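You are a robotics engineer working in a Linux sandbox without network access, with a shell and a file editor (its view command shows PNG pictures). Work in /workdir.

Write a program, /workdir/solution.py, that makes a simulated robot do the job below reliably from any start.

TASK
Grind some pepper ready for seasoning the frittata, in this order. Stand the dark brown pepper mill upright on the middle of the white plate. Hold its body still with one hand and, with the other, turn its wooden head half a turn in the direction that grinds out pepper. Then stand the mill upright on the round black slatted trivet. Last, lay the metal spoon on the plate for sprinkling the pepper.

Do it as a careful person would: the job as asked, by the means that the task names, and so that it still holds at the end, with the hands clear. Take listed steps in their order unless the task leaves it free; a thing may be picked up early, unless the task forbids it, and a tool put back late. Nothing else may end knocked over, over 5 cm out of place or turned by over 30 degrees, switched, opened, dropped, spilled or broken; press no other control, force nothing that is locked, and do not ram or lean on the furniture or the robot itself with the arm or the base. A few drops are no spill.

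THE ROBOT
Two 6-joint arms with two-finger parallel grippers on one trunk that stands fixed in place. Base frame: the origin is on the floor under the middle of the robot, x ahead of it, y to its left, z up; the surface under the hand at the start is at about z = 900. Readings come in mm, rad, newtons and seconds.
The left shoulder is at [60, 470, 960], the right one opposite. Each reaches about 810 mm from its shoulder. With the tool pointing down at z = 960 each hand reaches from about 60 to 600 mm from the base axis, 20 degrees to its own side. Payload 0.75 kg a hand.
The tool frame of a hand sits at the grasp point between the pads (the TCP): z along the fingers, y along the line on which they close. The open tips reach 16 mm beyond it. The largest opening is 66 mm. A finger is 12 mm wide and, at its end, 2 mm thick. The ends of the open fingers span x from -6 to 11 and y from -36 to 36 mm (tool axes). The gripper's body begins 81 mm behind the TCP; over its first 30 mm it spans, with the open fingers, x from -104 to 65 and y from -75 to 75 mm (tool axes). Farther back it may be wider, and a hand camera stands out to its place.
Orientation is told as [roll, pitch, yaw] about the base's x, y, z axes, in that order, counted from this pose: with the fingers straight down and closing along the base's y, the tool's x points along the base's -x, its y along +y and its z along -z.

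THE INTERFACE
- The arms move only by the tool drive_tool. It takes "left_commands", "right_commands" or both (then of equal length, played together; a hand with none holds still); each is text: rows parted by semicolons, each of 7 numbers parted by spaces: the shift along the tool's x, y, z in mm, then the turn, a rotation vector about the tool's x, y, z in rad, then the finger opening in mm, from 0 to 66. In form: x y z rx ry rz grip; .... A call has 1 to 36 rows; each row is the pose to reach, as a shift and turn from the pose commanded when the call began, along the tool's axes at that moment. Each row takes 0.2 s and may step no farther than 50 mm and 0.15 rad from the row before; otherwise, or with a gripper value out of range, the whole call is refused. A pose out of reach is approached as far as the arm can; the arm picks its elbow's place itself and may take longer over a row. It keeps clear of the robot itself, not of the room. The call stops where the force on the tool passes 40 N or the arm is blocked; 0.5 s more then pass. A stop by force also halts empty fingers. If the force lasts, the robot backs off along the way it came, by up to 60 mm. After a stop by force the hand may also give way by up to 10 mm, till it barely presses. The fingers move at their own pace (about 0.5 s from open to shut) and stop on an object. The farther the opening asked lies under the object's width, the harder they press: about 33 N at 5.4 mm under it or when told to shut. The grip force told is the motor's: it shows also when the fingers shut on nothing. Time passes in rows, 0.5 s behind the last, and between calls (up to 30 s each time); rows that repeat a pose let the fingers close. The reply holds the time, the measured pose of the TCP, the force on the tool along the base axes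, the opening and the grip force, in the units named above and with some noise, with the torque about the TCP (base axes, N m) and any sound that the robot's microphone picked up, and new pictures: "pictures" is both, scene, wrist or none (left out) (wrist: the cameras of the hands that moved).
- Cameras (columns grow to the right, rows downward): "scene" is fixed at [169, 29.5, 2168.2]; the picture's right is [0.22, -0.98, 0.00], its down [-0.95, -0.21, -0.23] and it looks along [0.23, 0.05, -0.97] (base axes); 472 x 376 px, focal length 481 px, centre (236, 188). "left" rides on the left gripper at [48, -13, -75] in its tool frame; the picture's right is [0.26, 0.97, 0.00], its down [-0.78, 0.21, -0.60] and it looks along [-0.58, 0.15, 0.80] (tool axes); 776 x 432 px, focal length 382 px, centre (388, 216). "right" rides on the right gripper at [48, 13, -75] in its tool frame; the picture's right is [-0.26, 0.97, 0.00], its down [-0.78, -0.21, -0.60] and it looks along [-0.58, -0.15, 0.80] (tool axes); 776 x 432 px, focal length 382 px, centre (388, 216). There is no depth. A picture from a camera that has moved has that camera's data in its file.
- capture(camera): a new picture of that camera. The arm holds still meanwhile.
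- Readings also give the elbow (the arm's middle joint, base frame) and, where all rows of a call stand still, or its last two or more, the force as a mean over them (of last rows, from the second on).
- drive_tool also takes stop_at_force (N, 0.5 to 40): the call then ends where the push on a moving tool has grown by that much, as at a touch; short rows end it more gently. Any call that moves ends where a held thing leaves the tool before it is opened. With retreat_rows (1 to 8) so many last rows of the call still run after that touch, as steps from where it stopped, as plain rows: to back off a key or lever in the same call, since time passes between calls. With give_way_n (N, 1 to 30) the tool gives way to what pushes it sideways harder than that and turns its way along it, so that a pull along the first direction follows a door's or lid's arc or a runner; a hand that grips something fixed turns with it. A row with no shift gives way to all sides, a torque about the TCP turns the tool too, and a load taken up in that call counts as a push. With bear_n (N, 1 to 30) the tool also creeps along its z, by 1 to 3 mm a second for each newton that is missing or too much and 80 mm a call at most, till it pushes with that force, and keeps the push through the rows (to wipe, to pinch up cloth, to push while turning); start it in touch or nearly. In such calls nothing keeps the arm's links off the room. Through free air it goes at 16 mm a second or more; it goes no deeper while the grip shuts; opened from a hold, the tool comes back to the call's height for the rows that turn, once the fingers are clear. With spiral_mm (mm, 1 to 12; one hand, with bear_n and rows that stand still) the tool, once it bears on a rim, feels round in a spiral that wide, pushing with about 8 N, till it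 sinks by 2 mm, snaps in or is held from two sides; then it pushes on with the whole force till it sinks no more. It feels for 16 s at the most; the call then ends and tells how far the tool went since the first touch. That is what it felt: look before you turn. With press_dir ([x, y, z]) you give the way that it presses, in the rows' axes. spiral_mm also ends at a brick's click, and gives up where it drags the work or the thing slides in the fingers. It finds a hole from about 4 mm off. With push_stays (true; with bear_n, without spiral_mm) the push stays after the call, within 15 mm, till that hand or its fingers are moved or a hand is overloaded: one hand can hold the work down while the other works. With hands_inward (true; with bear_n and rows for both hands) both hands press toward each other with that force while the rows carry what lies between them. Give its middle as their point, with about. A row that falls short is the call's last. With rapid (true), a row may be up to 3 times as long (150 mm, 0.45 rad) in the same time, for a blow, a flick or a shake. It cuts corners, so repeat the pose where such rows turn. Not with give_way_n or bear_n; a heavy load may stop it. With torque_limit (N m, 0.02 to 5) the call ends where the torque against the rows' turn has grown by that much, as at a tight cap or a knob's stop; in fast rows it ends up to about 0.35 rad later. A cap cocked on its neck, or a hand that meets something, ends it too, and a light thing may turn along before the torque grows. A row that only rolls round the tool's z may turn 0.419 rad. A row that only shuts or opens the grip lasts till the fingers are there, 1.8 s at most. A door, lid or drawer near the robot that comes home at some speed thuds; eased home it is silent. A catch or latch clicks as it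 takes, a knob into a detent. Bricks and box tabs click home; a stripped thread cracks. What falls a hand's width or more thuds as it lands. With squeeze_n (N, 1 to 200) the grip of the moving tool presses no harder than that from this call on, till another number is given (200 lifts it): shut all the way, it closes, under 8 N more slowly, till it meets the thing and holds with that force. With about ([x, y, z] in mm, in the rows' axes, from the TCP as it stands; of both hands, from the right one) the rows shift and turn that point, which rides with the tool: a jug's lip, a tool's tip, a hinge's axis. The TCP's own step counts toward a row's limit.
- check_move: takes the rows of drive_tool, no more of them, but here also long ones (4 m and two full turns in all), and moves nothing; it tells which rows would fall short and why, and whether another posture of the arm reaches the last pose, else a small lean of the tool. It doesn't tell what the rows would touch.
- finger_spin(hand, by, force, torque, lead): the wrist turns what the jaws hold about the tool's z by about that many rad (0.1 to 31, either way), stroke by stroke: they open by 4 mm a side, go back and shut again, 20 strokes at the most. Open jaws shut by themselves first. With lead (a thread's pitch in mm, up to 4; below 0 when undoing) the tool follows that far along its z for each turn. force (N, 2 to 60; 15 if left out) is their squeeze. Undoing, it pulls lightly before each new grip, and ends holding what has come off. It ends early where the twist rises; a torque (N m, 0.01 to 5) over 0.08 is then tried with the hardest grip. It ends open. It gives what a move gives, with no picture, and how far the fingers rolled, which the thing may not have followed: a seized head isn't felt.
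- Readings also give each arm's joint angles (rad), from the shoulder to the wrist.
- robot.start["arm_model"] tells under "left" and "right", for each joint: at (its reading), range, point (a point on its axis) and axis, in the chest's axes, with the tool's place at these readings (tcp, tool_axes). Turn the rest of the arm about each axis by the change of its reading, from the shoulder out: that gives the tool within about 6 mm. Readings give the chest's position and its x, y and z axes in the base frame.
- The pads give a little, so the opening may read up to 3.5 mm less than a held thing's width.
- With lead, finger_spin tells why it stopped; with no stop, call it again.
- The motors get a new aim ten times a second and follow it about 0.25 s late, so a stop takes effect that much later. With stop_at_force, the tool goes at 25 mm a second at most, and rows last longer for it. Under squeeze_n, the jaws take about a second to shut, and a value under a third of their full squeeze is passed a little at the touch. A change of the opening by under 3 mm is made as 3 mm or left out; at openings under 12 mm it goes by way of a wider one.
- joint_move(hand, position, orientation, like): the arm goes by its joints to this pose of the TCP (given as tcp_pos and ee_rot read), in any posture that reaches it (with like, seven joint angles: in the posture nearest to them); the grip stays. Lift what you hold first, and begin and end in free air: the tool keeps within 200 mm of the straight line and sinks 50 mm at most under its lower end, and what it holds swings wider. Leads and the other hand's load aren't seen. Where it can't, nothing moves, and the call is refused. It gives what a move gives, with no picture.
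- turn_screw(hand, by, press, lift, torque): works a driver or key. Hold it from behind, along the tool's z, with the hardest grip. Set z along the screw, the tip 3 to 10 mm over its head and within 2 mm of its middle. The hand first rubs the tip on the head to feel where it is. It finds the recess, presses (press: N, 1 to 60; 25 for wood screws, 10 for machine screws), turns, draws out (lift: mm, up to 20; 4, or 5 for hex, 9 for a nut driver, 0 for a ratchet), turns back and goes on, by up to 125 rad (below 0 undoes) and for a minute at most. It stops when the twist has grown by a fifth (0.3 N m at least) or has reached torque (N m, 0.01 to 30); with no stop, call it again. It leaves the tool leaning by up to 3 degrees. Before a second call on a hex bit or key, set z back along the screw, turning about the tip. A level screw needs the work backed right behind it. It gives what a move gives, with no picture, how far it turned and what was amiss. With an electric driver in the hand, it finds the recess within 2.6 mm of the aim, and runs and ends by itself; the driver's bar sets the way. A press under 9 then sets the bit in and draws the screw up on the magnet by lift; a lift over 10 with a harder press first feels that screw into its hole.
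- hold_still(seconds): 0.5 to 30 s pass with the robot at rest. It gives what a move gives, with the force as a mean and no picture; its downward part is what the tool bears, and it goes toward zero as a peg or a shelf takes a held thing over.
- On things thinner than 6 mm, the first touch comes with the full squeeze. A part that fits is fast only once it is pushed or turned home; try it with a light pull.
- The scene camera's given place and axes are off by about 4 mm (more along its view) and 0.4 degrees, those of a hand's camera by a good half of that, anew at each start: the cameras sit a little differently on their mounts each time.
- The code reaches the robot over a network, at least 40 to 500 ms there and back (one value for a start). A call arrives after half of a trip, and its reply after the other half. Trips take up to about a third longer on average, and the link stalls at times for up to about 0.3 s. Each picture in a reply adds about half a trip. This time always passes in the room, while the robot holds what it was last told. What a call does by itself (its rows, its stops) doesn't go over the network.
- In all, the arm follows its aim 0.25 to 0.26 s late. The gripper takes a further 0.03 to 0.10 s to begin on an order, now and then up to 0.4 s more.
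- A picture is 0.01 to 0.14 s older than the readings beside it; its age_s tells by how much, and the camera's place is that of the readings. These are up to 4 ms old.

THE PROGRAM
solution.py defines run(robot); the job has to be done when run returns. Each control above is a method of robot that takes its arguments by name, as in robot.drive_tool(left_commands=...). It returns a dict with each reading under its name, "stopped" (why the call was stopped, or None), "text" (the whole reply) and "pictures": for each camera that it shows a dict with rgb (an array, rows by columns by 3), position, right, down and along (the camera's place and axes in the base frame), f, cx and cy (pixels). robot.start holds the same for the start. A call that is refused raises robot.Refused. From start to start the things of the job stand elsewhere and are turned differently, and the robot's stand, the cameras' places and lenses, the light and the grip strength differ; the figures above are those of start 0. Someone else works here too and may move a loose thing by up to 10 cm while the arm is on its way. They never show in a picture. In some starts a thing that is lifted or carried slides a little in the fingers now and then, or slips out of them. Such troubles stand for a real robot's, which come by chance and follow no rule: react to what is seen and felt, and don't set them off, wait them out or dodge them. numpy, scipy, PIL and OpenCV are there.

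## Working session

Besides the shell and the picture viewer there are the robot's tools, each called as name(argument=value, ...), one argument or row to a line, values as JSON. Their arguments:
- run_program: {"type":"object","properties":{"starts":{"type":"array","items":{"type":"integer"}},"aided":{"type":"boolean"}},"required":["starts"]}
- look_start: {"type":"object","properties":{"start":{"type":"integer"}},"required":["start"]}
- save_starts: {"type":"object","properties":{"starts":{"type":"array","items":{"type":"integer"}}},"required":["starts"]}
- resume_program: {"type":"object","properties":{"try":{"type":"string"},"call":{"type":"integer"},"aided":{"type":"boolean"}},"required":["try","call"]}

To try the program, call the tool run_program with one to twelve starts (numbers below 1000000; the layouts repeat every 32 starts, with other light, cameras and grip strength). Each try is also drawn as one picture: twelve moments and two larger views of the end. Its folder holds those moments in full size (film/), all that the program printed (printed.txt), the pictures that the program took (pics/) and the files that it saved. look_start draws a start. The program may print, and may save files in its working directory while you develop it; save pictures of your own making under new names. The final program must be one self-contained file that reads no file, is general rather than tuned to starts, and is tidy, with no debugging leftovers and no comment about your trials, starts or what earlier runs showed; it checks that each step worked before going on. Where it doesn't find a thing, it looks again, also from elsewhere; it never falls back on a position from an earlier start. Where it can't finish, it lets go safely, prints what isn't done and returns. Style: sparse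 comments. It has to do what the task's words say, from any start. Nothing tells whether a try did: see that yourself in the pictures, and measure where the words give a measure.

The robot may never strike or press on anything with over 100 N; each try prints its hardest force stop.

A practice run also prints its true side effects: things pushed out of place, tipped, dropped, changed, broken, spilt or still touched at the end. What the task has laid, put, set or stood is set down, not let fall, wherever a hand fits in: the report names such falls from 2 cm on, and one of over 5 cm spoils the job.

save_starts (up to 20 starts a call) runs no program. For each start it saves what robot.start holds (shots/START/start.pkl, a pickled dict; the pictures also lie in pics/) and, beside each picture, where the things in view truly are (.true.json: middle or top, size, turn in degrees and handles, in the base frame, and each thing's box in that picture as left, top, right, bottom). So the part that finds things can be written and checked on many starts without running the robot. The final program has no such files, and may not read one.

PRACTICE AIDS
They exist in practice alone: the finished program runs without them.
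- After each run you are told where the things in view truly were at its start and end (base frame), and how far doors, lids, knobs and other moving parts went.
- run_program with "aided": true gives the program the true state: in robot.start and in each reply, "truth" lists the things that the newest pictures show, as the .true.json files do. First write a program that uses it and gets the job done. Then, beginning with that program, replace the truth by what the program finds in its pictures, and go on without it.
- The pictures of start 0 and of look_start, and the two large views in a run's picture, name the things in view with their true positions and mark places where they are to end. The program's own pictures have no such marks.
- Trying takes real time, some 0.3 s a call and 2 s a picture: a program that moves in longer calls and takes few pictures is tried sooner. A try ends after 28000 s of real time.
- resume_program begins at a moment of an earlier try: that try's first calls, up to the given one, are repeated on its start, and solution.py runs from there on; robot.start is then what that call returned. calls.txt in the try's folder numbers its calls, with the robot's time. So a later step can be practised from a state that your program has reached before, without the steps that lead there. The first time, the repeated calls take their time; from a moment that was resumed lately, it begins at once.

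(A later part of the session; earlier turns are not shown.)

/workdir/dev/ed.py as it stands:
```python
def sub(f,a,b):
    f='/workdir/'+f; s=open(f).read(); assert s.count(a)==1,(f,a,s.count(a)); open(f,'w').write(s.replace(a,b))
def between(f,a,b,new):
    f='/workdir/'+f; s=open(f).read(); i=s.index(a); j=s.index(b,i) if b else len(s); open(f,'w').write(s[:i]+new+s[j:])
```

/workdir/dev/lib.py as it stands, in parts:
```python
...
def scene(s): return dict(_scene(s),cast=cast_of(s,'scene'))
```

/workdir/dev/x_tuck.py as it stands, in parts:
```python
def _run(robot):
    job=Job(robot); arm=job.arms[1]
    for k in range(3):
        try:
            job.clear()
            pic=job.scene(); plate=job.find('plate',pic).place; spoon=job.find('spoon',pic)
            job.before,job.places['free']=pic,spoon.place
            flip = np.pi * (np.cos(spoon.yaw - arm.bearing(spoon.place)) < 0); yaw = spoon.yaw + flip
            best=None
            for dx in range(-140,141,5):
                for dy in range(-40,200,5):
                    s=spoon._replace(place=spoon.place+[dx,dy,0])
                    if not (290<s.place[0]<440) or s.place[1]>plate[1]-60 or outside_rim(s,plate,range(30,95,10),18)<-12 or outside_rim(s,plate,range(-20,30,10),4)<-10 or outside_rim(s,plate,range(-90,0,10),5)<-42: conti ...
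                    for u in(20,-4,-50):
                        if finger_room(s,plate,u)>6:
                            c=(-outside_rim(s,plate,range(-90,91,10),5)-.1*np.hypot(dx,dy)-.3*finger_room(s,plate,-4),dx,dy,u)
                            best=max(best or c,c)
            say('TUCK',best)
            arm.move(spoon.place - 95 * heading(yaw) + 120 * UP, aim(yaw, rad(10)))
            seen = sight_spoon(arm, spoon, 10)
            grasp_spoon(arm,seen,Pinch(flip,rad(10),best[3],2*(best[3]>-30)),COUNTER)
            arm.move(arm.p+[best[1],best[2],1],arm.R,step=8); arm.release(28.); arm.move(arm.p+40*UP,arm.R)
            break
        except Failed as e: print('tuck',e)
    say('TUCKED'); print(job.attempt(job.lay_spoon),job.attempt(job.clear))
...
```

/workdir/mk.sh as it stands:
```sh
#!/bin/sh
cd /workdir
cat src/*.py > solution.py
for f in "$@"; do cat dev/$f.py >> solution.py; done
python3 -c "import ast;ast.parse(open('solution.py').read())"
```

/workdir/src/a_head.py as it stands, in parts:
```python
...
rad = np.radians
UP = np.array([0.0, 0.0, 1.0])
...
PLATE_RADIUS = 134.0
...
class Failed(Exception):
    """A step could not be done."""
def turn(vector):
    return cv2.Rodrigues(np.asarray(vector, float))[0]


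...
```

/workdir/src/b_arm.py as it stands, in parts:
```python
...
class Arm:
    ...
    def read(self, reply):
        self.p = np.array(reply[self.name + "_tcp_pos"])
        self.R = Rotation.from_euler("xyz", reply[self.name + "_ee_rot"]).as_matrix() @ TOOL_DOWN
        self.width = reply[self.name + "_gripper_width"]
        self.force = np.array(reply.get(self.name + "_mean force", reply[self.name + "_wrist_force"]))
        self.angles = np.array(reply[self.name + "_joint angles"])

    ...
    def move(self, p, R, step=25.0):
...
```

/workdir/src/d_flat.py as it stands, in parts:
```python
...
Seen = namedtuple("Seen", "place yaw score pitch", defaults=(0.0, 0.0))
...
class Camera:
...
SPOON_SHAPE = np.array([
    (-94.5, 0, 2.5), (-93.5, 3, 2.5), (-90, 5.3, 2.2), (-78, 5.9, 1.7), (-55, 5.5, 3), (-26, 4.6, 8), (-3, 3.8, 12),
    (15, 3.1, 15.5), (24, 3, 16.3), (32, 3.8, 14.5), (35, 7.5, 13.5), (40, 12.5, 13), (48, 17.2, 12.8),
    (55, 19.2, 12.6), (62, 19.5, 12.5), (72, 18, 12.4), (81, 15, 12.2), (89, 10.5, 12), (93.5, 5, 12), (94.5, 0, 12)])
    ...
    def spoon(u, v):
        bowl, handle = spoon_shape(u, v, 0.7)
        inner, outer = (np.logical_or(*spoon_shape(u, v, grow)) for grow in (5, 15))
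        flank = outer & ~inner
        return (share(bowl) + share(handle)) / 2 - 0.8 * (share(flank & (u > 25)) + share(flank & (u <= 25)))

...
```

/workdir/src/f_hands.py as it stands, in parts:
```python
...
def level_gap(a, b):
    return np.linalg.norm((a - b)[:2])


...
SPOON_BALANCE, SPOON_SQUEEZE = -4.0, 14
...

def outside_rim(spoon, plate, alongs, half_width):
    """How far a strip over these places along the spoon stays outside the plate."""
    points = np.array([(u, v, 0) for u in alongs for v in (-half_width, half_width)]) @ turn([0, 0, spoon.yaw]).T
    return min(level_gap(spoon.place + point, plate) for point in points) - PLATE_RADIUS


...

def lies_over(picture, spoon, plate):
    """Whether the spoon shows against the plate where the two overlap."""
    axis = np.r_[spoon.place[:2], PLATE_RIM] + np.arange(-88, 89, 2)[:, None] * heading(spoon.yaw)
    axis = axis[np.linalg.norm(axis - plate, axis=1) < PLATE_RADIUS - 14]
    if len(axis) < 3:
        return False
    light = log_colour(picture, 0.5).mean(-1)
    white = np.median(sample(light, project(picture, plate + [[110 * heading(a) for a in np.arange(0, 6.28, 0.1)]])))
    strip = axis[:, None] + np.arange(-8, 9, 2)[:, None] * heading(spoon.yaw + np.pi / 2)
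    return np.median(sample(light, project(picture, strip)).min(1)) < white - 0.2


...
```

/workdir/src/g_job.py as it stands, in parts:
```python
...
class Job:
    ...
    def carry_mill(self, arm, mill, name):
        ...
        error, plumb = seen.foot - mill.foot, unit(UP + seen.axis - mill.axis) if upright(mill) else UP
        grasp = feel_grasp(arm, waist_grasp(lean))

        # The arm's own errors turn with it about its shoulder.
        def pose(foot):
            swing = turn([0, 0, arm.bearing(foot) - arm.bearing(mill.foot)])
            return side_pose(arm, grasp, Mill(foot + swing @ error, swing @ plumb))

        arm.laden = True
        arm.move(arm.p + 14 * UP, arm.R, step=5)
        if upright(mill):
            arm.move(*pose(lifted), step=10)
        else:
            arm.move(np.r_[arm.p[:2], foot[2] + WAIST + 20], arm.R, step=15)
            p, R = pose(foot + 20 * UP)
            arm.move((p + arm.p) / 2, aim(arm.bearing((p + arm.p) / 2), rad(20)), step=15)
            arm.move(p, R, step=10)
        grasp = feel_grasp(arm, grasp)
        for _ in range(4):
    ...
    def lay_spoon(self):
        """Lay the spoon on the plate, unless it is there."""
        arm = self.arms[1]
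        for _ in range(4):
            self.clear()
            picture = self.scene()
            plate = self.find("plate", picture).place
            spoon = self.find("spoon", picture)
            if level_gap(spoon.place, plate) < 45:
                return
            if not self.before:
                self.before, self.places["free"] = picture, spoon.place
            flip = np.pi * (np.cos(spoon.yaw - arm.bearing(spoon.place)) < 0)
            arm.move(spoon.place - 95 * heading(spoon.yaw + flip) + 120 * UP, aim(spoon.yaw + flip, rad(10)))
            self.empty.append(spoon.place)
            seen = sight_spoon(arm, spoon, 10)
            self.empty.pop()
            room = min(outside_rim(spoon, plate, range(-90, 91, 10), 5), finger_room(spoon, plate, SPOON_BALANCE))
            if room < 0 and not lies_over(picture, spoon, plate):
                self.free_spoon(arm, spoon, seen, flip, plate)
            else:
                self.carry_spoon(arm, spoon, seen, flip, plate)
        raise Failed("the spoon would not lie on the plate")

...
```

run_program(
  starts=[214,216,217,212,223,213],
  aided=true,
)

```text
start 214: the program ran to its end; ended at 152 s after 92 calls; force stops 0; side effects: none; picture: runs/037_start214/film.png
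truly, at the start (base frame, mm): pepper mill middle [592.0, 68.0, 1001.0], turned -90.0 degrees; dinner plate middle [385.0, 50.0, 912.0], turned -90.0 degrees; pepper mill head middle [592.0, 68.0, 1090.0], turned to 0.0 degrees (shut 0.0, open 360.0); trivet top [315.0, 338.0, 918.0], turned 101.0 degrees; spoon middle [411.0, -210.0, 909.0], turned -137.0 degrees; trivet middle [315.0, 338.0, 909.0], turned 101.0 degrees; salt mill head middle [630.0, -510.0, 1052.0], turned to 0.0 degrees (shut 0.0, open 360.0); salt mill middle [630.0, -510.0, 963.0], turned -90.0 degrees; back left burner knob middle [598.0, 308.0, 917.0], turned to 0.0 degrees (shut 0.0, open 180.0)
truly, at the end (base frame, mm): pepper mill middle [592.0, 68.0, 1001.0], turned -90.0 degrees; dinner plate middle [385.0, 50.0, 912.0], turned -90.0 degrees; pepper mill head middle [592.0, 68.0, 1090.0], turned to 0.0 degrees (shut 0.0, open 360.0); trivet top [315.0, 338.0, 918.0], turned 101.0 degrees; spoon middle [388.0, 42.0, 922.0], turned -124.0 degrees; trivet middle [315.0, 338.0, 909.0], turned 101.0 degrees; salt mill nut middle [630.0, -510.0, 1084.0], turned to 0.0 degrees (shut 0.0, open 180.0); salt mill head middle [630.0, -510.0, 1052.0], turned to 0.0 degrees (shut 0.0, open 360.0); salt mill middle [630.0, -510.0, 963.0], turned -90.0 degrees; back left burner knob middle [598.0, 308.0, 917.0], turned to 0.0 degrees (shut 0.0, open 180.0)
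truly, parts that move: pepper mill head turns from 0 (shut) to 360 (open) degrees: 0 at the start, 0 to 0 on the way, 0 at the end; salt mill head turns from 0 (shut) to 360 (open) degrees: 0 at the start, 0 to 0 on the way, 0 at the end; back left burner knob turns from 0 (shut) to 180 (open) degrees: 0 at the start, 0 to 0 on the way, 0 at the end; top drawer unit drawer slides from 0 (shut) to 475 (open) mm: 0 at the start, 0 to 0 on the way, 0 at the end; pepper mill nut turns from 0 (shut) to 180 (open) degrees: 0 at the start, 0 to 0 on the way, 0 at the end; salt mill nut turns from 0 (shut) to 180 (open) degrees: 0 at the start, 0 to 0 on the way, 0 at the end
True True

start 216: the program ran to its end; ended at 180 s after 96 calls; force stops 0; side effects: none; picture: runs/037_start216/film.png
truly, at the start (base frame, mm): pepper mill middle [592.0, 68.0, 1001.0], turned -90.0 degrees; dinner plate middle [385.0, 50.0, 912.0], turned -90.0 degrees; pepper mill head middle [592.0, 68.0, 1090.0], turned to 0.0 degrees (shut 0.0, open 360.0); trivet top [417.0, 355.0, 918.0], turned -62.0 degrees; spoon middle [405.0, -295.0, 909.0], turned -103.0 degrees; trivet middle [417.0, 355.0, 909.0], turned -62.0 degrees; salt mill head middle [630.0, -510.0, 1052.0], turned to 0.0 degrees (shut 0.0, open 360.0); oven temperature dial middle [219.0, 530.0, 796.0], turned to 0.0 degrees (shut 0.0, open 260.0); salt mill middle [630.0, -510.0, 963.0], turned -90.0 degrees; back left burner knob middle [598.0, 308.0, 917.0], turned to 0.0 degrees (shut 0.0, open 180.0)
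truly, at the end (base frame, mm): pepper mill middle [592.0, 68.0, 1001.0], turned -90.0 degrees; dinner plate middle [385.0, 50.0, 912.0], turned -90.0 degrees; pepper mill head middle [592.0, 68.0, 1090.0], turned to 0.0 degrees (shut 0.0, open 360.0); trivet top [417.0, 355.0, 918.0], turned -62.0 degrees; spoon middle [378.0, 38.0, 920.0], turned -127.0 degrees; trivet middle [417.0, 355.0, 909.0], turned -62.0 degrees; salt mill nut middle [630.0, -510.0, 1084.0], turned to 0.0 degrees (shut 0.0, open 180.0); salt mill head middle [630.0, -510.0, 1052.0], turned to 0.0 degrees (shut 0.0, open 360.0); oven temperature dial middle [219.0, 530.0, 796.0], turned to 0.0 degrees (shut 0.0, open 260.0); salt mill middle [630.0, -510.0, 963.0], turned -90.0 degrees; back left burner knob middle [598.0, 308.0, 917.0], turned to 0.0 degrees (shut 0.0, open 180.0)
truly, parts that move: pepper mill head turns from 0 (shut) to 360 (open) degrees: 0 at the start, 0 to 0 on the way, 0 at the end; salt mill head turns from 0 (shut) to 360 (open) degrees: 0 at the start, 0 to 0 on the way, 0 at the end; oven temperature dial turns from 0 (shut) to 260 (open) degrees: 0 at the start, 0 to 0 on the way, 0 at the end; back left burner knob turns from 0 (shut) to 180 (open) degrees: 0 at the start, 0 to 0 on the way, 0 at the end; top drawer unit drawer slides from 0 (shut) to 475 (open) mm: 0 at the start, 0 to 0 on the way, 0 at the end; pepper mill nut turns from 0 (shut) to 180 (open) degrees: 0 at the start, 0 to 0 on the way, 0 at the end; salt mill nut turns from 0 (shut) to 180 (open) degrees: 0 at the start, 0 to 0 on the way, 0 at the end
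True True

start 217: the program ran to its end; ended at 229 s after 130 calls; force stops 0; side effects: plate was pushed out of place; plate is still touched; picture: runs/037_start217/film.png
truly, at the start (base frame, mm): pepper mill middle [592.0, 118.0, 1001.0], turned -90.0 degrees; dinner plate middle [370.0, 85.0, 912.0], turned 94.0 degrees; pepper mill head middle [592.0, 118.0, 1090.0], turned to 0.0 degrees (shut 0.0, open 360.0); trivet top [424.0, 429.0, 918.0], turned -96.0 degrees; spoon middle [418.0, -220.0, 909.0], turned 68.0 degrees; trivet middle [424.0, 429.0, 909.0], turned -96.0 degrees; salt mill nut middle [630.0, -460.0, 1084.0], turned to 0.0 degrees (shut 0.0, open 180.0); salt mill head middle [630.0, -460.0, 1052.0], turned to 0.0 degrees (shut 0.0, open 360.0); salt mill middle [630.0, -460.0, 963.0], turned -90.0 degrees; oven temperature dial middle [219.0, 580.0, 796.0], turned to 0.0 degrees (shut 0.0, open 260.0); back left burner knob middle [598.0, 358.0, 917.0], turned to 0.0 degrees (shut 0.0, open 180.0); front left burner knob middle [658.0, 358.0, 917.0], turned to 0.0 degrees (shut 0.0, open 180.0)
truly, at the end (base frame, mm): pepper mill middle [592.0, 118.0, 1001.0], turned -90.0 degrees; dinner plate middle [119.0, 243.0, 863.0], turned 136.0 degrees; pepper mill head middle [592.0, 118.0, 1090.0], turned to 0.0 degrees (shut 0.0, open 360.0); trivet top [424.0, 429.0, 918.0], turned -96.0 degrees; spoon middle [268.0, 212.0, 909.0], turned 72.0 degrees; trivet middle [424.0, 429.0, 909.0], turned -96.0 degrees; salt mill nut middle [630.0, -460.0, 1084.0], turned to 0.0 degrees (shut 0.0, open 180.0); salt mill head middle [630.0, -460.0, 1052.0], turned to 0.0 degrees (shut 0.0, open 360.0); salt mill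 middle [630.0, -460.0, 963.0], turned -90.0 degrees; oven temperature dial middle [219.0, 580.0, 796.0], turned to 0.0 degrees (shut 0.0, open 260.0); back left burner knob middle [598.0, 358.0, 917.0], turned to 0.0 degrees (shut 0.0, open 180.0)
truly, parts that move: pepper mill head turns from 0 (shut) to 360 (open) degrees: 0 at the start, 0 to 0 on the way, 0 at the end; salt mill nut turns from 0 (shut) to 180 (open) degrees: 0 at the start, 0 to 0 on the way, 0 at the end; salt mill head turns from 0 (shut) to 360 (open) degrees: 0 at the start, 0 to 0 on the way, 0 at the end; oven temperature dial turns from 0 (shut) to 260 (open) degrees: 0 at the start, 0 to 0 on the way, 0 at the end; back left burner knob turns from 0 (shut) to 180 (open) degrees: 0 at the start, 0 to 0 on the way, 0 at the end; front left burner knob turns from 0 (shut) to 180 (open) degrees: 0 at the start, 0 to 0 on the way, 0 at the end; top drawer unit drawer slides from 0 (shut) to 475 (open) mm: 0 at the start, 0 to 0 on the way, 0 at the end; pepper mill nut turns from 0 (shut) to 180 (open) degrees: 0 at the start, 0 to 0 on the way, 0 at the end
Setback: the plate was not found.
Setback: the plate was not found.
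Setback: the plate was not found.
Setback: the plate was not found.
Setback: the plate was not found.
False True

start 212: the program ran to its end; ended at 136 s after 87 calls; force stops 0; side effects: none; picture: runs/037_start212/film.png
truly, at the start (base frame, mm): pepper mill middle [592.0, 68.0, 1001.0], turned -90.0 degrees; dinner plate middle [385.0, 50.0, 912.0], turned -90.0 degrees; pepper mill head middle [592.0, 68.0, 1090.0], turned to 0.0 degrees (shut 0.0, open 360.0); trivet top [337.0, 365.0, 918.0], turned -144.0 degrees; spoon middle [328.0, -198.0, 909.0], turned 13.0 degrees; trivet middle [337.0, 365.0, 909.0], turned -144.0 degrees; salt mill head middle [630.0, -510.0, 1052.0], turned to 0.0 degrees (shut 0.0, open 360.0); oven temperature dial middle [219.0, 530.0, 796.0], turned to 0.0 degrees (shut 0.0, open 260.0); salt mill middle [630.0, -510.0, 963.0], turned -90.0 degrees; back left burner knob middle [598.0, 308.0, 917.0], turned to 0.0 degrees (shut 0.0, open 180.0)
truly, at the end (base frame, mm): pepper mill middle [592.0, 68.0, 1001.0], turned -90.0 degrees; dinner plate middle [385.0, 50.0, 912.0], turned -90.0 degrees; pepper mill head middle [592.0, 68.0, 1090.0], turned to 0.0 degrees (shut 0.0, open 360.0); trivet top [337.0, 365.0, 918.0], turned -144.0 degrees; spoon middle [365.0, 48.0, 921.0], turned 61.0 degrees; trivet middle [337.0, 365.0, 909.0], turned -144.0 degrees; salt mill nut middle [630.0, -510.0, 1084.0], turned to 0.0 degrees (shut 0.0, open 180.0); salt mill head middle [630.0, -510.0, 1052.0], turned to 0.0 degrees (shut 0.0, open 360.0); oven temperature dial middle [219.0, 530.0, 796.0], turned to 0.0 degrees (shut 0.0, open 260.0); salt mill middle [630.0, -510.0, 963.0], turned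 -90.0 degrees; back left burner knob middle [598.0, 308.0, 917.0], turned to 0.0 degrees (shut 0.0, open 180.0)
truly, parts that move: pepper mill head turns from 0 (shut) to 360 (open) degrees: 0 at the start, 0 to 0 on the way, 0 at the end; salt mill head turns from 0 (shut) to 360 (open) degrees: 0 at the start, 0 to 0 on the way, 0 at the end; oven temperature dial turns from 0 (shut) to 260 (open) degrees: 0 at the start, 0 to 0 on the way, 0 at the end; back left burner knob turns from 0 (shut) to 180 (open) degrees: 0 at the start, 0 to 0 on the way, 0 at the end; top drawer unit drawer slides from 0 (shut) to 475 (open) mm: 0 at the start, 0 to 0 on the way, 0 at the end; pepper mill nut turns from 0 (shut) to 180 (open) degrees: 0 at the start, 0 to 0 on the way, 0 at the end; salt mill nut turns from 0 (shut) to 180 (open) degrees: 0 at the start, 0 to 0 on the way, 0 at the end
True True

start 223: the program ran to its end; ended at 198 s after 105 calls; force stops 0; side effects: none; picture: runs/037_start223/film.png
truly, at the start (base frame, mm): pepper mill middle [592.0, 168.0, 1001.0], turned -90.0 degrees; dinner plate middle [385.0, 150.0, 912.0], turned -90.0 degrees; pepper mill head middle [592.0, 168.0, 1090.0], turned to 0.0 degrees (shut 0.0, open 360.0); trivet top [345.0, 413.0, 918.0], turned 165.0 degrees; spoon middle [439.0, -106.0, 909.0], turned -80.0 degrees; trivet middle [345.0, 413.0, 909.0], turned 165.0 degrees; salt mill nut middle [630.0, -410.0, 1084.0], turned to 0.0 degrees (shut 0.0, open 180.0); salt mill head middle [630.0, -410.0, 1052.0], turned to 0.0 degrees (shut 0.0, open 360.0); back left burner knob middle [598.0, 408.0, 917.0], turned to 0.0 degrees (shut 0.0, open 180.0); salt mill middle [630.0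, -410.0, 963.0], turned -90.0 degrees; oven temperature dial middle [219.0, 630.0, 796.0], turned to 0.0 degrees (shut 0.0, open 260.0); pepper mill nut middle [592.0, 168.0, 1122.0], turned to 0.0 degrees (shut 0.0, open 180.0); front left burner knob middle [658.0, 408.0, 917.0], turned to 0.0 degrees (shut 0.0, open 180.0)
truly, at the end (base frame, mm): pepper mill middle [592.0, 168.0, 1001.0], turned -90.0 degrees; dinner plate middle [385.0, 150.0, 912.0], turned -90.0 degrees; pepper mill head middle [592.0, 168.0, 1090.0], turned to 0.0 degrees (shut 0.0, open 360.0); trivet top [345.0, 413.0, 918.0], turned 165.0 degrees; spoon middle [386.0, 142.0, 922.0], turned -119.0 degrees; trivet middle [345.0, 413.0, 909.0], turned 165.0 degrees; salt mill nut middle [630.0, -410.0, 1084.0], turned to 0.0 degrees (shut 0.0, open 180.0); salt mill head middle [630.0, -410.0, 1052.0], turned to 0.0 degrees (shut 0.0, open 360.0); back left burner knob middle [598.0, 408.0, 917.0], turned to 0.0 degrees (shut 0.0, open 180.0); oven temperature dial middle [219.0, 630.0, 796.0], turned to 0.0 degrees (shut 0.0, open 260.0); salt mill middle [630.0, -410.0, 963.0], turned -90.0 degrees; pepper mill nut middle [592.0, 168.0, 1122.0], turned to 0.0 degrees (shut 0.0, open 180.0); front left burner knob middle [658.0, 408.0, 917.0], turned to 0.0 degrees (shut 0.0, open 180.0)
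truly, parts that move: pepper mill head turns from 0 (shut) to 360 (open) degrees: 0 at the start, 0 to 0 on the way, 0 at the end; salt mill nut turns from 0 (shut) to 180 (open) degrees: 0 at the start, 0 to 0 on the way, 0 at the end; salt mill head turns from 0 (shut) to 360 (open) degrees: 0 at the start, 0 to 0 on the way, 0 at the end; back left burner knob turns from 0 (shut) to 180 (open) degrees: 0 at the start, 0 to 0 on the way, 0 at the end; oven temperature dial turns from 0 (shut) to 260 (open) degrees: 0 at the start, 0 to 0 on the way, 0 at the end; pepper mill nut turns from 0 (shut) to 180 (open) degrees: 0 at the start, 0 to 0 on the way, 0 at the end; front left burner knob turns from 0 (shut) to 180 (open) degrees: 0 at the start, 0 to 0 on the way, 0 at the end; top drawer unit drawer slides from 0 (shut) to 475 (open) mm: 0 at the start, 0 to 0 on the way, 0 at the end
tuck the spoon is not where it was
True True

start 213: the program ran to its end; ended at 96 s after 67 calls; force stops 0; side effects: none; picture: runs/037_start213/film.png
truly, at the start (base frame, mm): pepper mill middle [592.0, 68.0, 1001.0], turned -90.0 degrees; dinner plate middle [385.0, 50.0, 912.0], turned -90.0 degrees; pepper mill head middle [592.0, 68.0, 1090.0], turned to 0.0 degrees (shut 0.0, open 360.0); trivet top [384.0, 380.0, 918.0], turned 82.0 degrees; spoon middle [441.0, -247.0, 909.0], turned 50.0 degrees; trivet middle [384.0, 380.0, 909.0], turned 82.0 degrees; salt mill head middle [630.0, -510.0, 1052.0], turned to 0.0 degrees (shut 0.0, open 360.0); salt mill middle [630.0, -510.0, 963.0], turned -90.0 degrees; back left burner knob middle [598.0, 308.0, 917.0], turned to 0.0 degrees (shut 0.0, open 180.0)
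truly, at the end (base frame, mm): pepper mill middle [592.0, 68.0, 1001.0], turned -90.0 degrees; dinner plate middle [385.0, 50.0, 912.0], turned -90.0 degrees; pepper mill head middle [592.0, 68.0, 1090.0], turned to 0.0 degrees (shut 0.0, open 360.0); trivet top [384.0, 380.0, 918.0], turned 82.0 degrees; spoon middle [381.0, 42.0, 921.0], turned 56.0 degrees; trivet middle [384.0, 380.0, 909.0], turned 82.0 degrees; salt mill nut middle [630.0, -510.0, 1084.0], turned to 0.0 degrees (shut 0.0, open 180.0); salt mill head middle [630.0, -510.0, 1052.0], turned to 0.0 degrees (shut 0.0, open 360.0); salt mill middle [630.0, -510.0, 963.0], turned -90.0 degrees; back left burner knob middle [598.0, 308.0, 917.0], turned to 0.0 degrees (shut 0.0, open 180.0)
truly, parts that move: pepper mill head turns from 0 (shut) to 360 (open) degrees: 0 at the start, 0 to 0 on the way, 0 at the end; salt mill head turns from 0 (shut) to 360 (open) degrees: 0 at the start, 0 to 0 on the way, 0 at the end; back left burner knob turns from 0 (shut) to 180 (open) degrees: 0 at the start, 0 to 0 on the way, 0 at the end; top drawer unit drawer slides from 0 (shut) to 475 (open) mm: 0 at the start, 0 to 0 on the way, 0 at the end; salt mill nut turns from 0 (shut) to 180 (open) degrees: 0 at the start, 0 to 0 on the way, 0 at the end
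True True
```

```bash
cd /workdir && for d in runs/037_*; do echo "$d: $(grep -h 'TUCK \|free_spoon\|lies_over\|FAILED\|grip right' $d/trace.txt | cut -c1-70 | head -9 | tr '\n' '|')"; done; grep -v "TRUE pepper\|TRUE trivet" runs/037_start217/trace.txt | cut -c1-165 | head -62
```

```text
runs/037_start212: [3] TUCK (np.float64(-8.259321338441946), 35, 100, -50)|[17] grip right (14,) w 10.5 [ 275.4 -217.1  916.1]|[27] lies_over False|[47] grip right (14,) w 10.5 [ 312.2 -116.2  916.3]|[49] free_spoon done|[70] grip right (14,) w 6.8 [ 335.  -170.4  918.2]|
runs/037_start213: [3] TUCK (np.float64(-17.94376403198924), 0, 145, -50)|[20] grip right (14,) w 10.6 [ 414.4 -286.3  918. ]|[48] grip right (14,) w 6.2 [ 447.4 -103.9  924. ]|
runs/037_start214: [3] TUCK (np.float64(33.24769001554361), -55, 105, 20)|[22] grip right (14,) w 3.8 [ 398.4 -221.8  918.7]|[32] lies_over False|[51] grip right (14,) w 5.2 [ 346.  -116.   921.9]|[53] free_spoon done|[76] grip right (14,) w 6.5 [ 387.1 -164.6  920.5]|
runs/037_start216: [3] TUCK (np.float64(22.18683452786599), 35, 195, 20)|[21] grip right (14,) w 3.4 [ 400.9 -314.8  917.8]|[31] lies_over False|[54] grip right (14,) w 6.4 [ 441.1 -156.8  918.4]|[56] free_spoon done|[78] grip right (14,) w 7.0 [ 431.2 -219.7  917.8]|
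runs/037_start217: [3] TUCK (np.float64(-22.160324545287203), 10, 120, 20)|[19] grip right (14,) w 4.6 [ 430.  -208.4  921.2]|[41] grip right (14,) w 6.2 [ 436.3 -107.7  922.8]|[74] FAILED the plate was not found|[88] FAILED the plate was not found|[102] FAILED the plate was not found|[116] FAILED the plate was not found|[130] FAILED the plate was not found|
runs/037_start223: [3] TUCK (np.float64(27.39890533322638), -125, 120, 20)|[7] FAILED the spoon is not where it was|[12] TUCK (np.float64(35.8444344740767), 15, 90, 20)|[32] grip right (14,) w 3.8 [ 350.6 -118.4  917.4]|[42] lies_over False|[63] grip right (14,) w 5.2 [368.9 -26.4 919.5]|[65] free_spoon done|[87] grip right (14,) w 6.5 [341.6 -77.3 916.1]|
[3]    TRUE dinner plate [370.0, 85.0, 912.0] tilt 0 yaw 94.0
[3]    TRUE spoon [418.0, -220.0, 909.0] tilt 0 yaw 68.0
[3] see_plate 0.76 [374.7  93.6 924. ] 0
[3] see_spoon 0.24 [311.5 162.4 920. ] 72
[3] see_spoon 0.73 [ 422.8 -213.1  910. ] 68
[3] TUCK (np.float64(-22.160324545287203), 10, 120, 20)
[4] move right [ 387.2 -301.2 1030. ] err [0.6 1.3 0.3] [-0.2 -0.4 -0.1] lean 10 st 0.72 w 66.0 F [-11.  -5.  -5.]
[5] see_spoon 0.60 [ 413.2 -223.1  910. ] 68
[5] fit_spoon 0.83 [ 415.1 -217.3  908.4] d [ 1.9  5.8 -1.6] 68
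[6] move right [ 400.1 -254.4  963.2] err [-0.8 -0.7 -2.3] [-0.2  0.1  0.1] lean 10 st 0.70 w 66.0 F [2. 0. 6.]
[7] fit_spoon 0.82 [ 418.2 -223.8  908.4] d [ 3.1 -6.5  0. ] 67
[8] move right [ 425.4 -206.4  935.3] err [ 0.6 -0.7  0.1] [-0.1 -0.1 -0.1] lean 10 st 0.75 w 31.9 F [-12.  -9.  -1.]
[9] fit_spoon 0.75 [ 420.7 -223.8  906.5] d [ 2.6 -0.1 -1.9] 67
[17] lower right True [ 425.8 -207.1  918.7] F [-8. -5.  1.] z [935.4, 935.4, 931.6, 928.8, 925.1, 921.3, 918.6, 918.5, 918.6, 918.7]
[18] move right [ 427.9 -206.5  920.7] err [ 0.9 -1.2  0. ] [-0.2  0.1 -0.2] lean 10 st 0.75 w 31.9 F [-14.  -8.  -2.]
[19] grip right (14,) w 4.6 [ 430.  -208.4  921.2]
[20] move right [440.  -88.4 922.2] err [ 0.5 -0.3 -1.1] [ 0.   0.1 -0. ] lean 10 st 0.88 w 4.6 F [-9. -9.  0.]
[22] move right [440.6 -88.6 961.1] err [-0.5  0.7  0.4] [-0.  -0.1  0.1] lean 10 st 0.90 w 27.6 F [-1. -1. -8.]
[22] TUCKED
[23] move right [436.4 -94.7 997.9] err [ 0.7 -0.1 -0.4] [ 0.  -0.   0.1] lean 10 st 0.91 w 27.6 F [-1. -0. -8.]
[24] move right [ 433.4 -101.6 1033.9] err [ 1.1 -0.8  1. ] [-0.  0. -0.] lean 10 st 0.93 w 27.6 F [ 0.  1. -8.]
[25] move right [ 385.7 -231.1 1159.9] err [ 0.4 -1.3  0.9] [-0.  -0.3 -0.2] lean 10 st 0.90 w 65.5 F [ 4.  4. -3.]
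[26] move right [ 295.  -470.1 1189.9] err [1.  0.7 0.3] [ 0.2 -0.5  0.3] lean 0 st 0.81 w 65.5 F [10.  1.  9.]
[27]    TRUE spoon [430.0, -99.0, 909.0] tilt 17 yaw 68.0
[27] see_plate 0.76 [374.6  93.7 924. ] 0
[27] see_spoon 0.27 [311.7 162.7 920. ] 72
[27] see_spoon 0.35 [ 430.3 -105.8  910. ] 64
[27] see_spoon 0.55 [429.7 -97.2 917. ] 68
[28] move right [ 394.1 -185.3 1037. ] err [-1.4 -0.6 -2.5] [-0.2  0.2 -0.4] lean 10 st 0.81 w 65.5 F [-11. -10.  -5.]
[29] see_spoon 0.26 [ 418.9 -117.9  917. ] 68
[29] fit_spoon 0.58 [ 425.1 -109.5  911.2] d [ 6.2  8.4 -5.8] 66
[29] fit_spoon 0.61 [434.2 -92.6 894. ] d [  4.5   4.6 -23. ] 65
[29] fit_spoon 0.58 [ 427.  -106.5  901.1] d [  8.1  11.3 -15.9] 66
[29] fit_spoon 0.64 [434.4 -91.4 898.8] d [  4.7   5.8 -18.2] 65
[29] fit_spoon 0.56 [ 424.4 -113.   903. ] d [  5.6   4.8 -14. ] 65
[29] fit_spoon 0.34 [436.2 -89.9 923.4] d [6.6 7.3 6.4] 64
[30] move right [ 417.5 -127.7  955. ] err [ 0.6 -0.6 -0.4] [-0.2  0.2 -0. ] lean 32 st 0.71 w 65.5 F [2. 2. 6.]
[31] fit_spoon 0.62 [444.8 -88.5 897.1] d [10.5  2.9 -1.7] 65
[31] fit_spoon 0.72 [438.  -98.6 902.2] d [ 3.7 -7.2  3.3] 68
[32] move right [ 435.1 -105.8  928.1] err [ 0.5 -0.1  0.1] [ 0.  -0.2  0. ] lean 32 st 0.74 w 31.7 F [-11. -10.   0.]
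[33] fit_spoon 0.48 [440.6 -98.  901.8] d [ 2.5  0.7 -0.4] 64
[33] fit_spoon 0.79 [ 438.3 -100.1  904.9] d [ 0.3 -1.5  2.7] 68
[39] lower right True [ 435.2 -106.4  918.6] F [-5. -5.  5.] z [954.6, 954.6, 928.2, 928.2, 923.8, 920.9, 918.6, 918.6, 918.6, 918.6]
[40] move right [ 435.4 -107.3  921.6] err [-0.6 -0.  -0.9] [-0.2  0.1  0. ] lean 32 st 0.74 w 31.7 F [-3. -1. -8.]
[41] grip right (14,) w 6.2 [ 436.3 -107.7  922.8]
[42] move right [ 436.3 -107.7  966.8] err [ 0.5 -1.5 -4.2] [-0.2  0.3 -0.2] lean 32 st 0.76 w 1.9 F [  1.   1. -10.]
[43] move right [373.8  93.8 957.9] err [ 5.9 -3.9 -0.6] [-0.3 -0.1 -0.6] lean 32 st 0.93 w 1.9 F [-10. -24.  -5.]
[44]    TRUE dinner plate [260.0, 209.0, 912.0] tilt 0 yaw 129.0
[44]    TRUE spoon [369.0, 101.0, 950.0] tilt 91 yaw 68.0
[44] see_plate 0.67 [263.3 219.  924. ] 0
[45] move right [256.3 197.8 945.9] err [ 6.9 -2.9 -0. ] [ 4.7 -1.8 -0.7] lean 32 st 1.01 w 1.9 F [ -6. -33.  -5.]
[55] lower right True [264.2 196.2 921. ] F [ -2. -17.   2.] z [938.8, 938.4, 933.3, 932.2, 927.0, 925.2, 921.6, 921.3, 921.1, 921.0]
[57] move right [263.4 165.3 954.6] err [-9.   2.9 -1.3] [-0.3  0.3  0.9] lean 37 st 0.94 w 31.9 F [ 8. 29.  1.]
[58] move right [245.8 141.5 988.5] err [-7.4 -1.  -2.3] [-0.6  0.3  0.6] lean 37 st 0.91 w 31.9 F [ 7. 25.  1.]
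[59] move right [ 258.2  -73.2 1159.9] err [ 1.5 -2.  -0.9] [-0.4  0.2 -0.2] lean 36 st 0.80 w 66.0 F [ 6. 13.  7.]
[60] move right [ 295.  -470.1 1189.9] err [2.  0.2 2.1] [ 0.1 -0.5  0.2] lean 0 st 0.81 w 66.0 F [ -9.   0. -12.]
[61]    TRUE dinner plate [119.0, 244.0, 863.0] tilt 15 yaw 136.0
[61]    TRUE spoon [268.0, 212.0, 909.0] tilt 17 yaw 72.0
[61] see_plate 0.18 [ 681.9 -106.4  924. ] 0
[62] move left [ 140.4  690.7 1189.9] err [-0.2 -0.   1.4] [ 0.4 -0.   0. ] lean 0 st 0.81 w 66.0 F [ -2.  -8. -12.]
[63] move right [ 140.4 -690.9 1189.9] err [ 1.8 -0.6  0.6] [-0.6  0.   0.3] lean 0 st 0.81 w 66.0 F [ -3.   8. -10.]
[65] move left [ 295.   469.9 1189.9] err [ 0.1  0.1 -0.2] [ 0.1 -0.4  0. ] lean 0 st 0.81 w 66.0 F [-9.  1. -9.]
```

View /workdir/runs/037_start217/film.png

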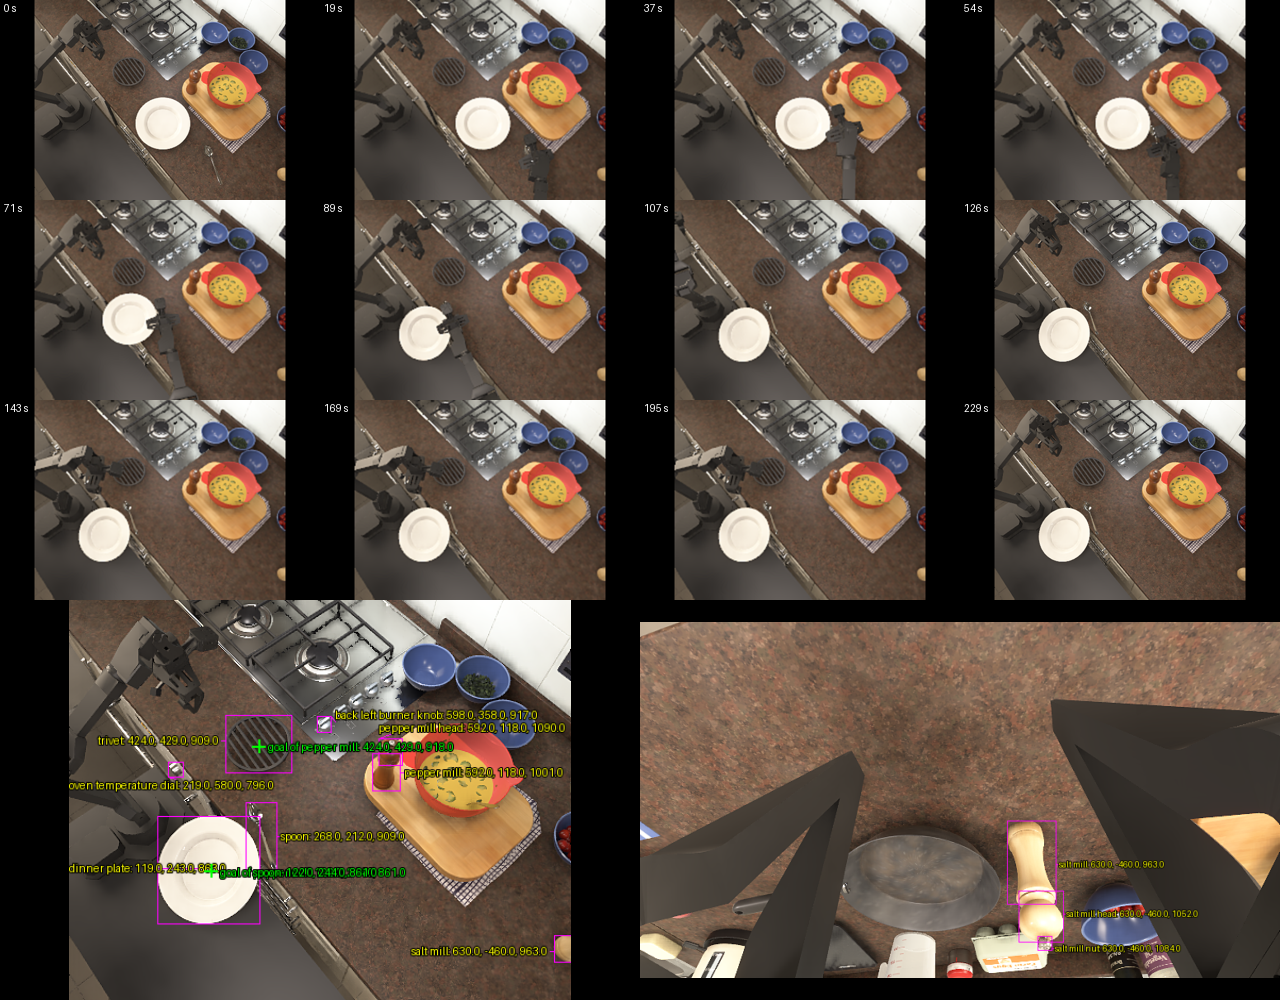

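```bash
cd /workdir && cat > /tmp/e4.py <<'E'
exec(open('dev/ed.py').read())
between('src/f_hands.py','def outside_rim(','def lies_over(','''def outside_rim(spoon, plate, shape):
    """How far a shape on the spoon, given by places along it and half widths, stays outside the plate."""
    along, across, _ = turn([0, 0, -spoon.yaw]) @ (plate - spoon.place)
    return min(np.hypot(u - along, v - abs(across)) for u, v in shape) - PLATE_RADIUS


def finger_room(spoon, plate, along):
    return outside_rim(spoon, plate, [(along - 18, 26), (along, 26), (along + 18, 26)])


''')
sub('src/g_job.py','''            room = min(outside_rim(spoon, plate, range(-90, 91, 10), 5), finger_room(spoon, plate, SPOON_BALANCE))
            if room < 0 and''','''            room = min(outside_rim(spoon, plate, SPOON_SHAPE[:, :2]), finger_room(spoon, plate, SPOON_BALANCE))
            if room < 10 and''')
sub('src/g_job.py','''        arm.laden = True
        arm.move(arm.p + 44 * UP, arm.R, step=10)
''','''        arm.laden, width = True, arm.width
        arm.move(arm.p + 44 * UP, arm.R, step=10)
        if arm.width < 0.6 * width:
            raise Failed("the spoon turned or slipped in the fingers")
''')
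sub('dev/x_tuck.py','def _run(robot):','''def _or(s,p,al,w): return outside_rim(s,p,[(u,w) for u in al])
def _run(robot):''')
s=open('dev/x_tuck.py').read().replace('outside_rim(s,plate,range','_or(s,plate,range'); open('dev/x_tuck.py','w').write(s)
E
python3 /tmp/e4.py; cat > /tmp/t3.py <<'E'
exec(open('/workdir/dev/lib.py').read())
R=[]
for s in range(32):
    p=scene(s); T=p['T']; pl=np.r_[T['dinner plate']['centre'][:2],924.]; sp=Seen(np.array(T['spoon']['centre']),rad(T['spoon']['yaw']))
    R.append((s,round(outside_rim(sp,pl,SPOON_SHAPE[:,:2])),round(finger_room(sp,pl,-4)),round(level_gap(sp.place,pl)-134)))
print(sorted(R,key=lambda r:min(r[1:3]))[:6])
print(outside_rim(Seen(np.array([429.7,-97.2,917]),rad(68)),np.array([374.6,93.7,924]),SPOON_SHAPE[:,:2]))
E
python3 /tmp/t3.py; grep -h -A1 "grip right (14" runs/0{15,16,21,22,23,24,25,29,37}_*/trace.txt | grep -v '^--' | awk '/grip/{w=$6;next} {for(i=1;i<NF;i++) if($i=="w") printf "%s>%s ", w,$(i+1)}'
```

```text
[(14, 25, 85, 108), (31, 33, 106, 128), (18, 42, 109, 130), (27, 45, 110, 136), (3, 65, 52, 84), (12, 53, 92, 125)]
-3.2191186698531737
4.5>4.3 4.7>4.3 6.7>6.7 4.8>4.8 4.6>4.6 4.0>4.0 5.9>5.9 4.8>4.8 7.6>7.6 4.9>4.9 3.4>4.4 6.4>6.4 6.7>7.0 4.2>4.1 5.9>5.9 6.0>6.0 5.1>5.1 6.2>5.9 6.2>6.2 4.5>4.6 6.6>6.6 5.7>5.1 5.1>5.0 5.8>5.8 4.8>4.6 7.0>7.0 4.8>4.8 2.1>2.1 5.2>5.0 6.1>6.1 6.1>6.1 4.7>4.7 5.0>5.0 5.9>5.7 6.8>6.8 5.7>5.7 5.7>5.7 4.7>4.7 4.7>4.3 3.6>3.6 3.6>3.6 4.4>4.2 5.2>5.0 4.2>4.2 5.1>5.1 4.4>4.2 4.8>4.8 7.0>6.8 5.8>5.9 9.3>9.3 6.8>6.7 5.8>5.8 6.5>6.1 5.7>5.7 8.1>8.1 6.4>6.6 9.7>9.2 6.7>6.7 2.7>2.5 5.8>5.8 8.3>7.9 5.1>5.1 4.4>4.4 4.6>4.6 8.4>8.4 4.8>4.8 6.4>6.2 6.0>6.0 8.5>8.5 6.0>6.0 6.2>6.2 5.1>5.1 10.5>10.5 10.5>10.5 6.8>6.8 10.6>10.6 6.2>6.2 3.8>3.8 5.2>5.2 6.5>6.5 3.4>3.4 6.4>6.4 7.0>7.0 4.6>4.6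 6.2>1.9 3.8>3.8 5.2>5.2 6.5>6.5 
```

```bash
cd /workdir && ./mk.sh hook x_tuck
```

```text
(no output)
```

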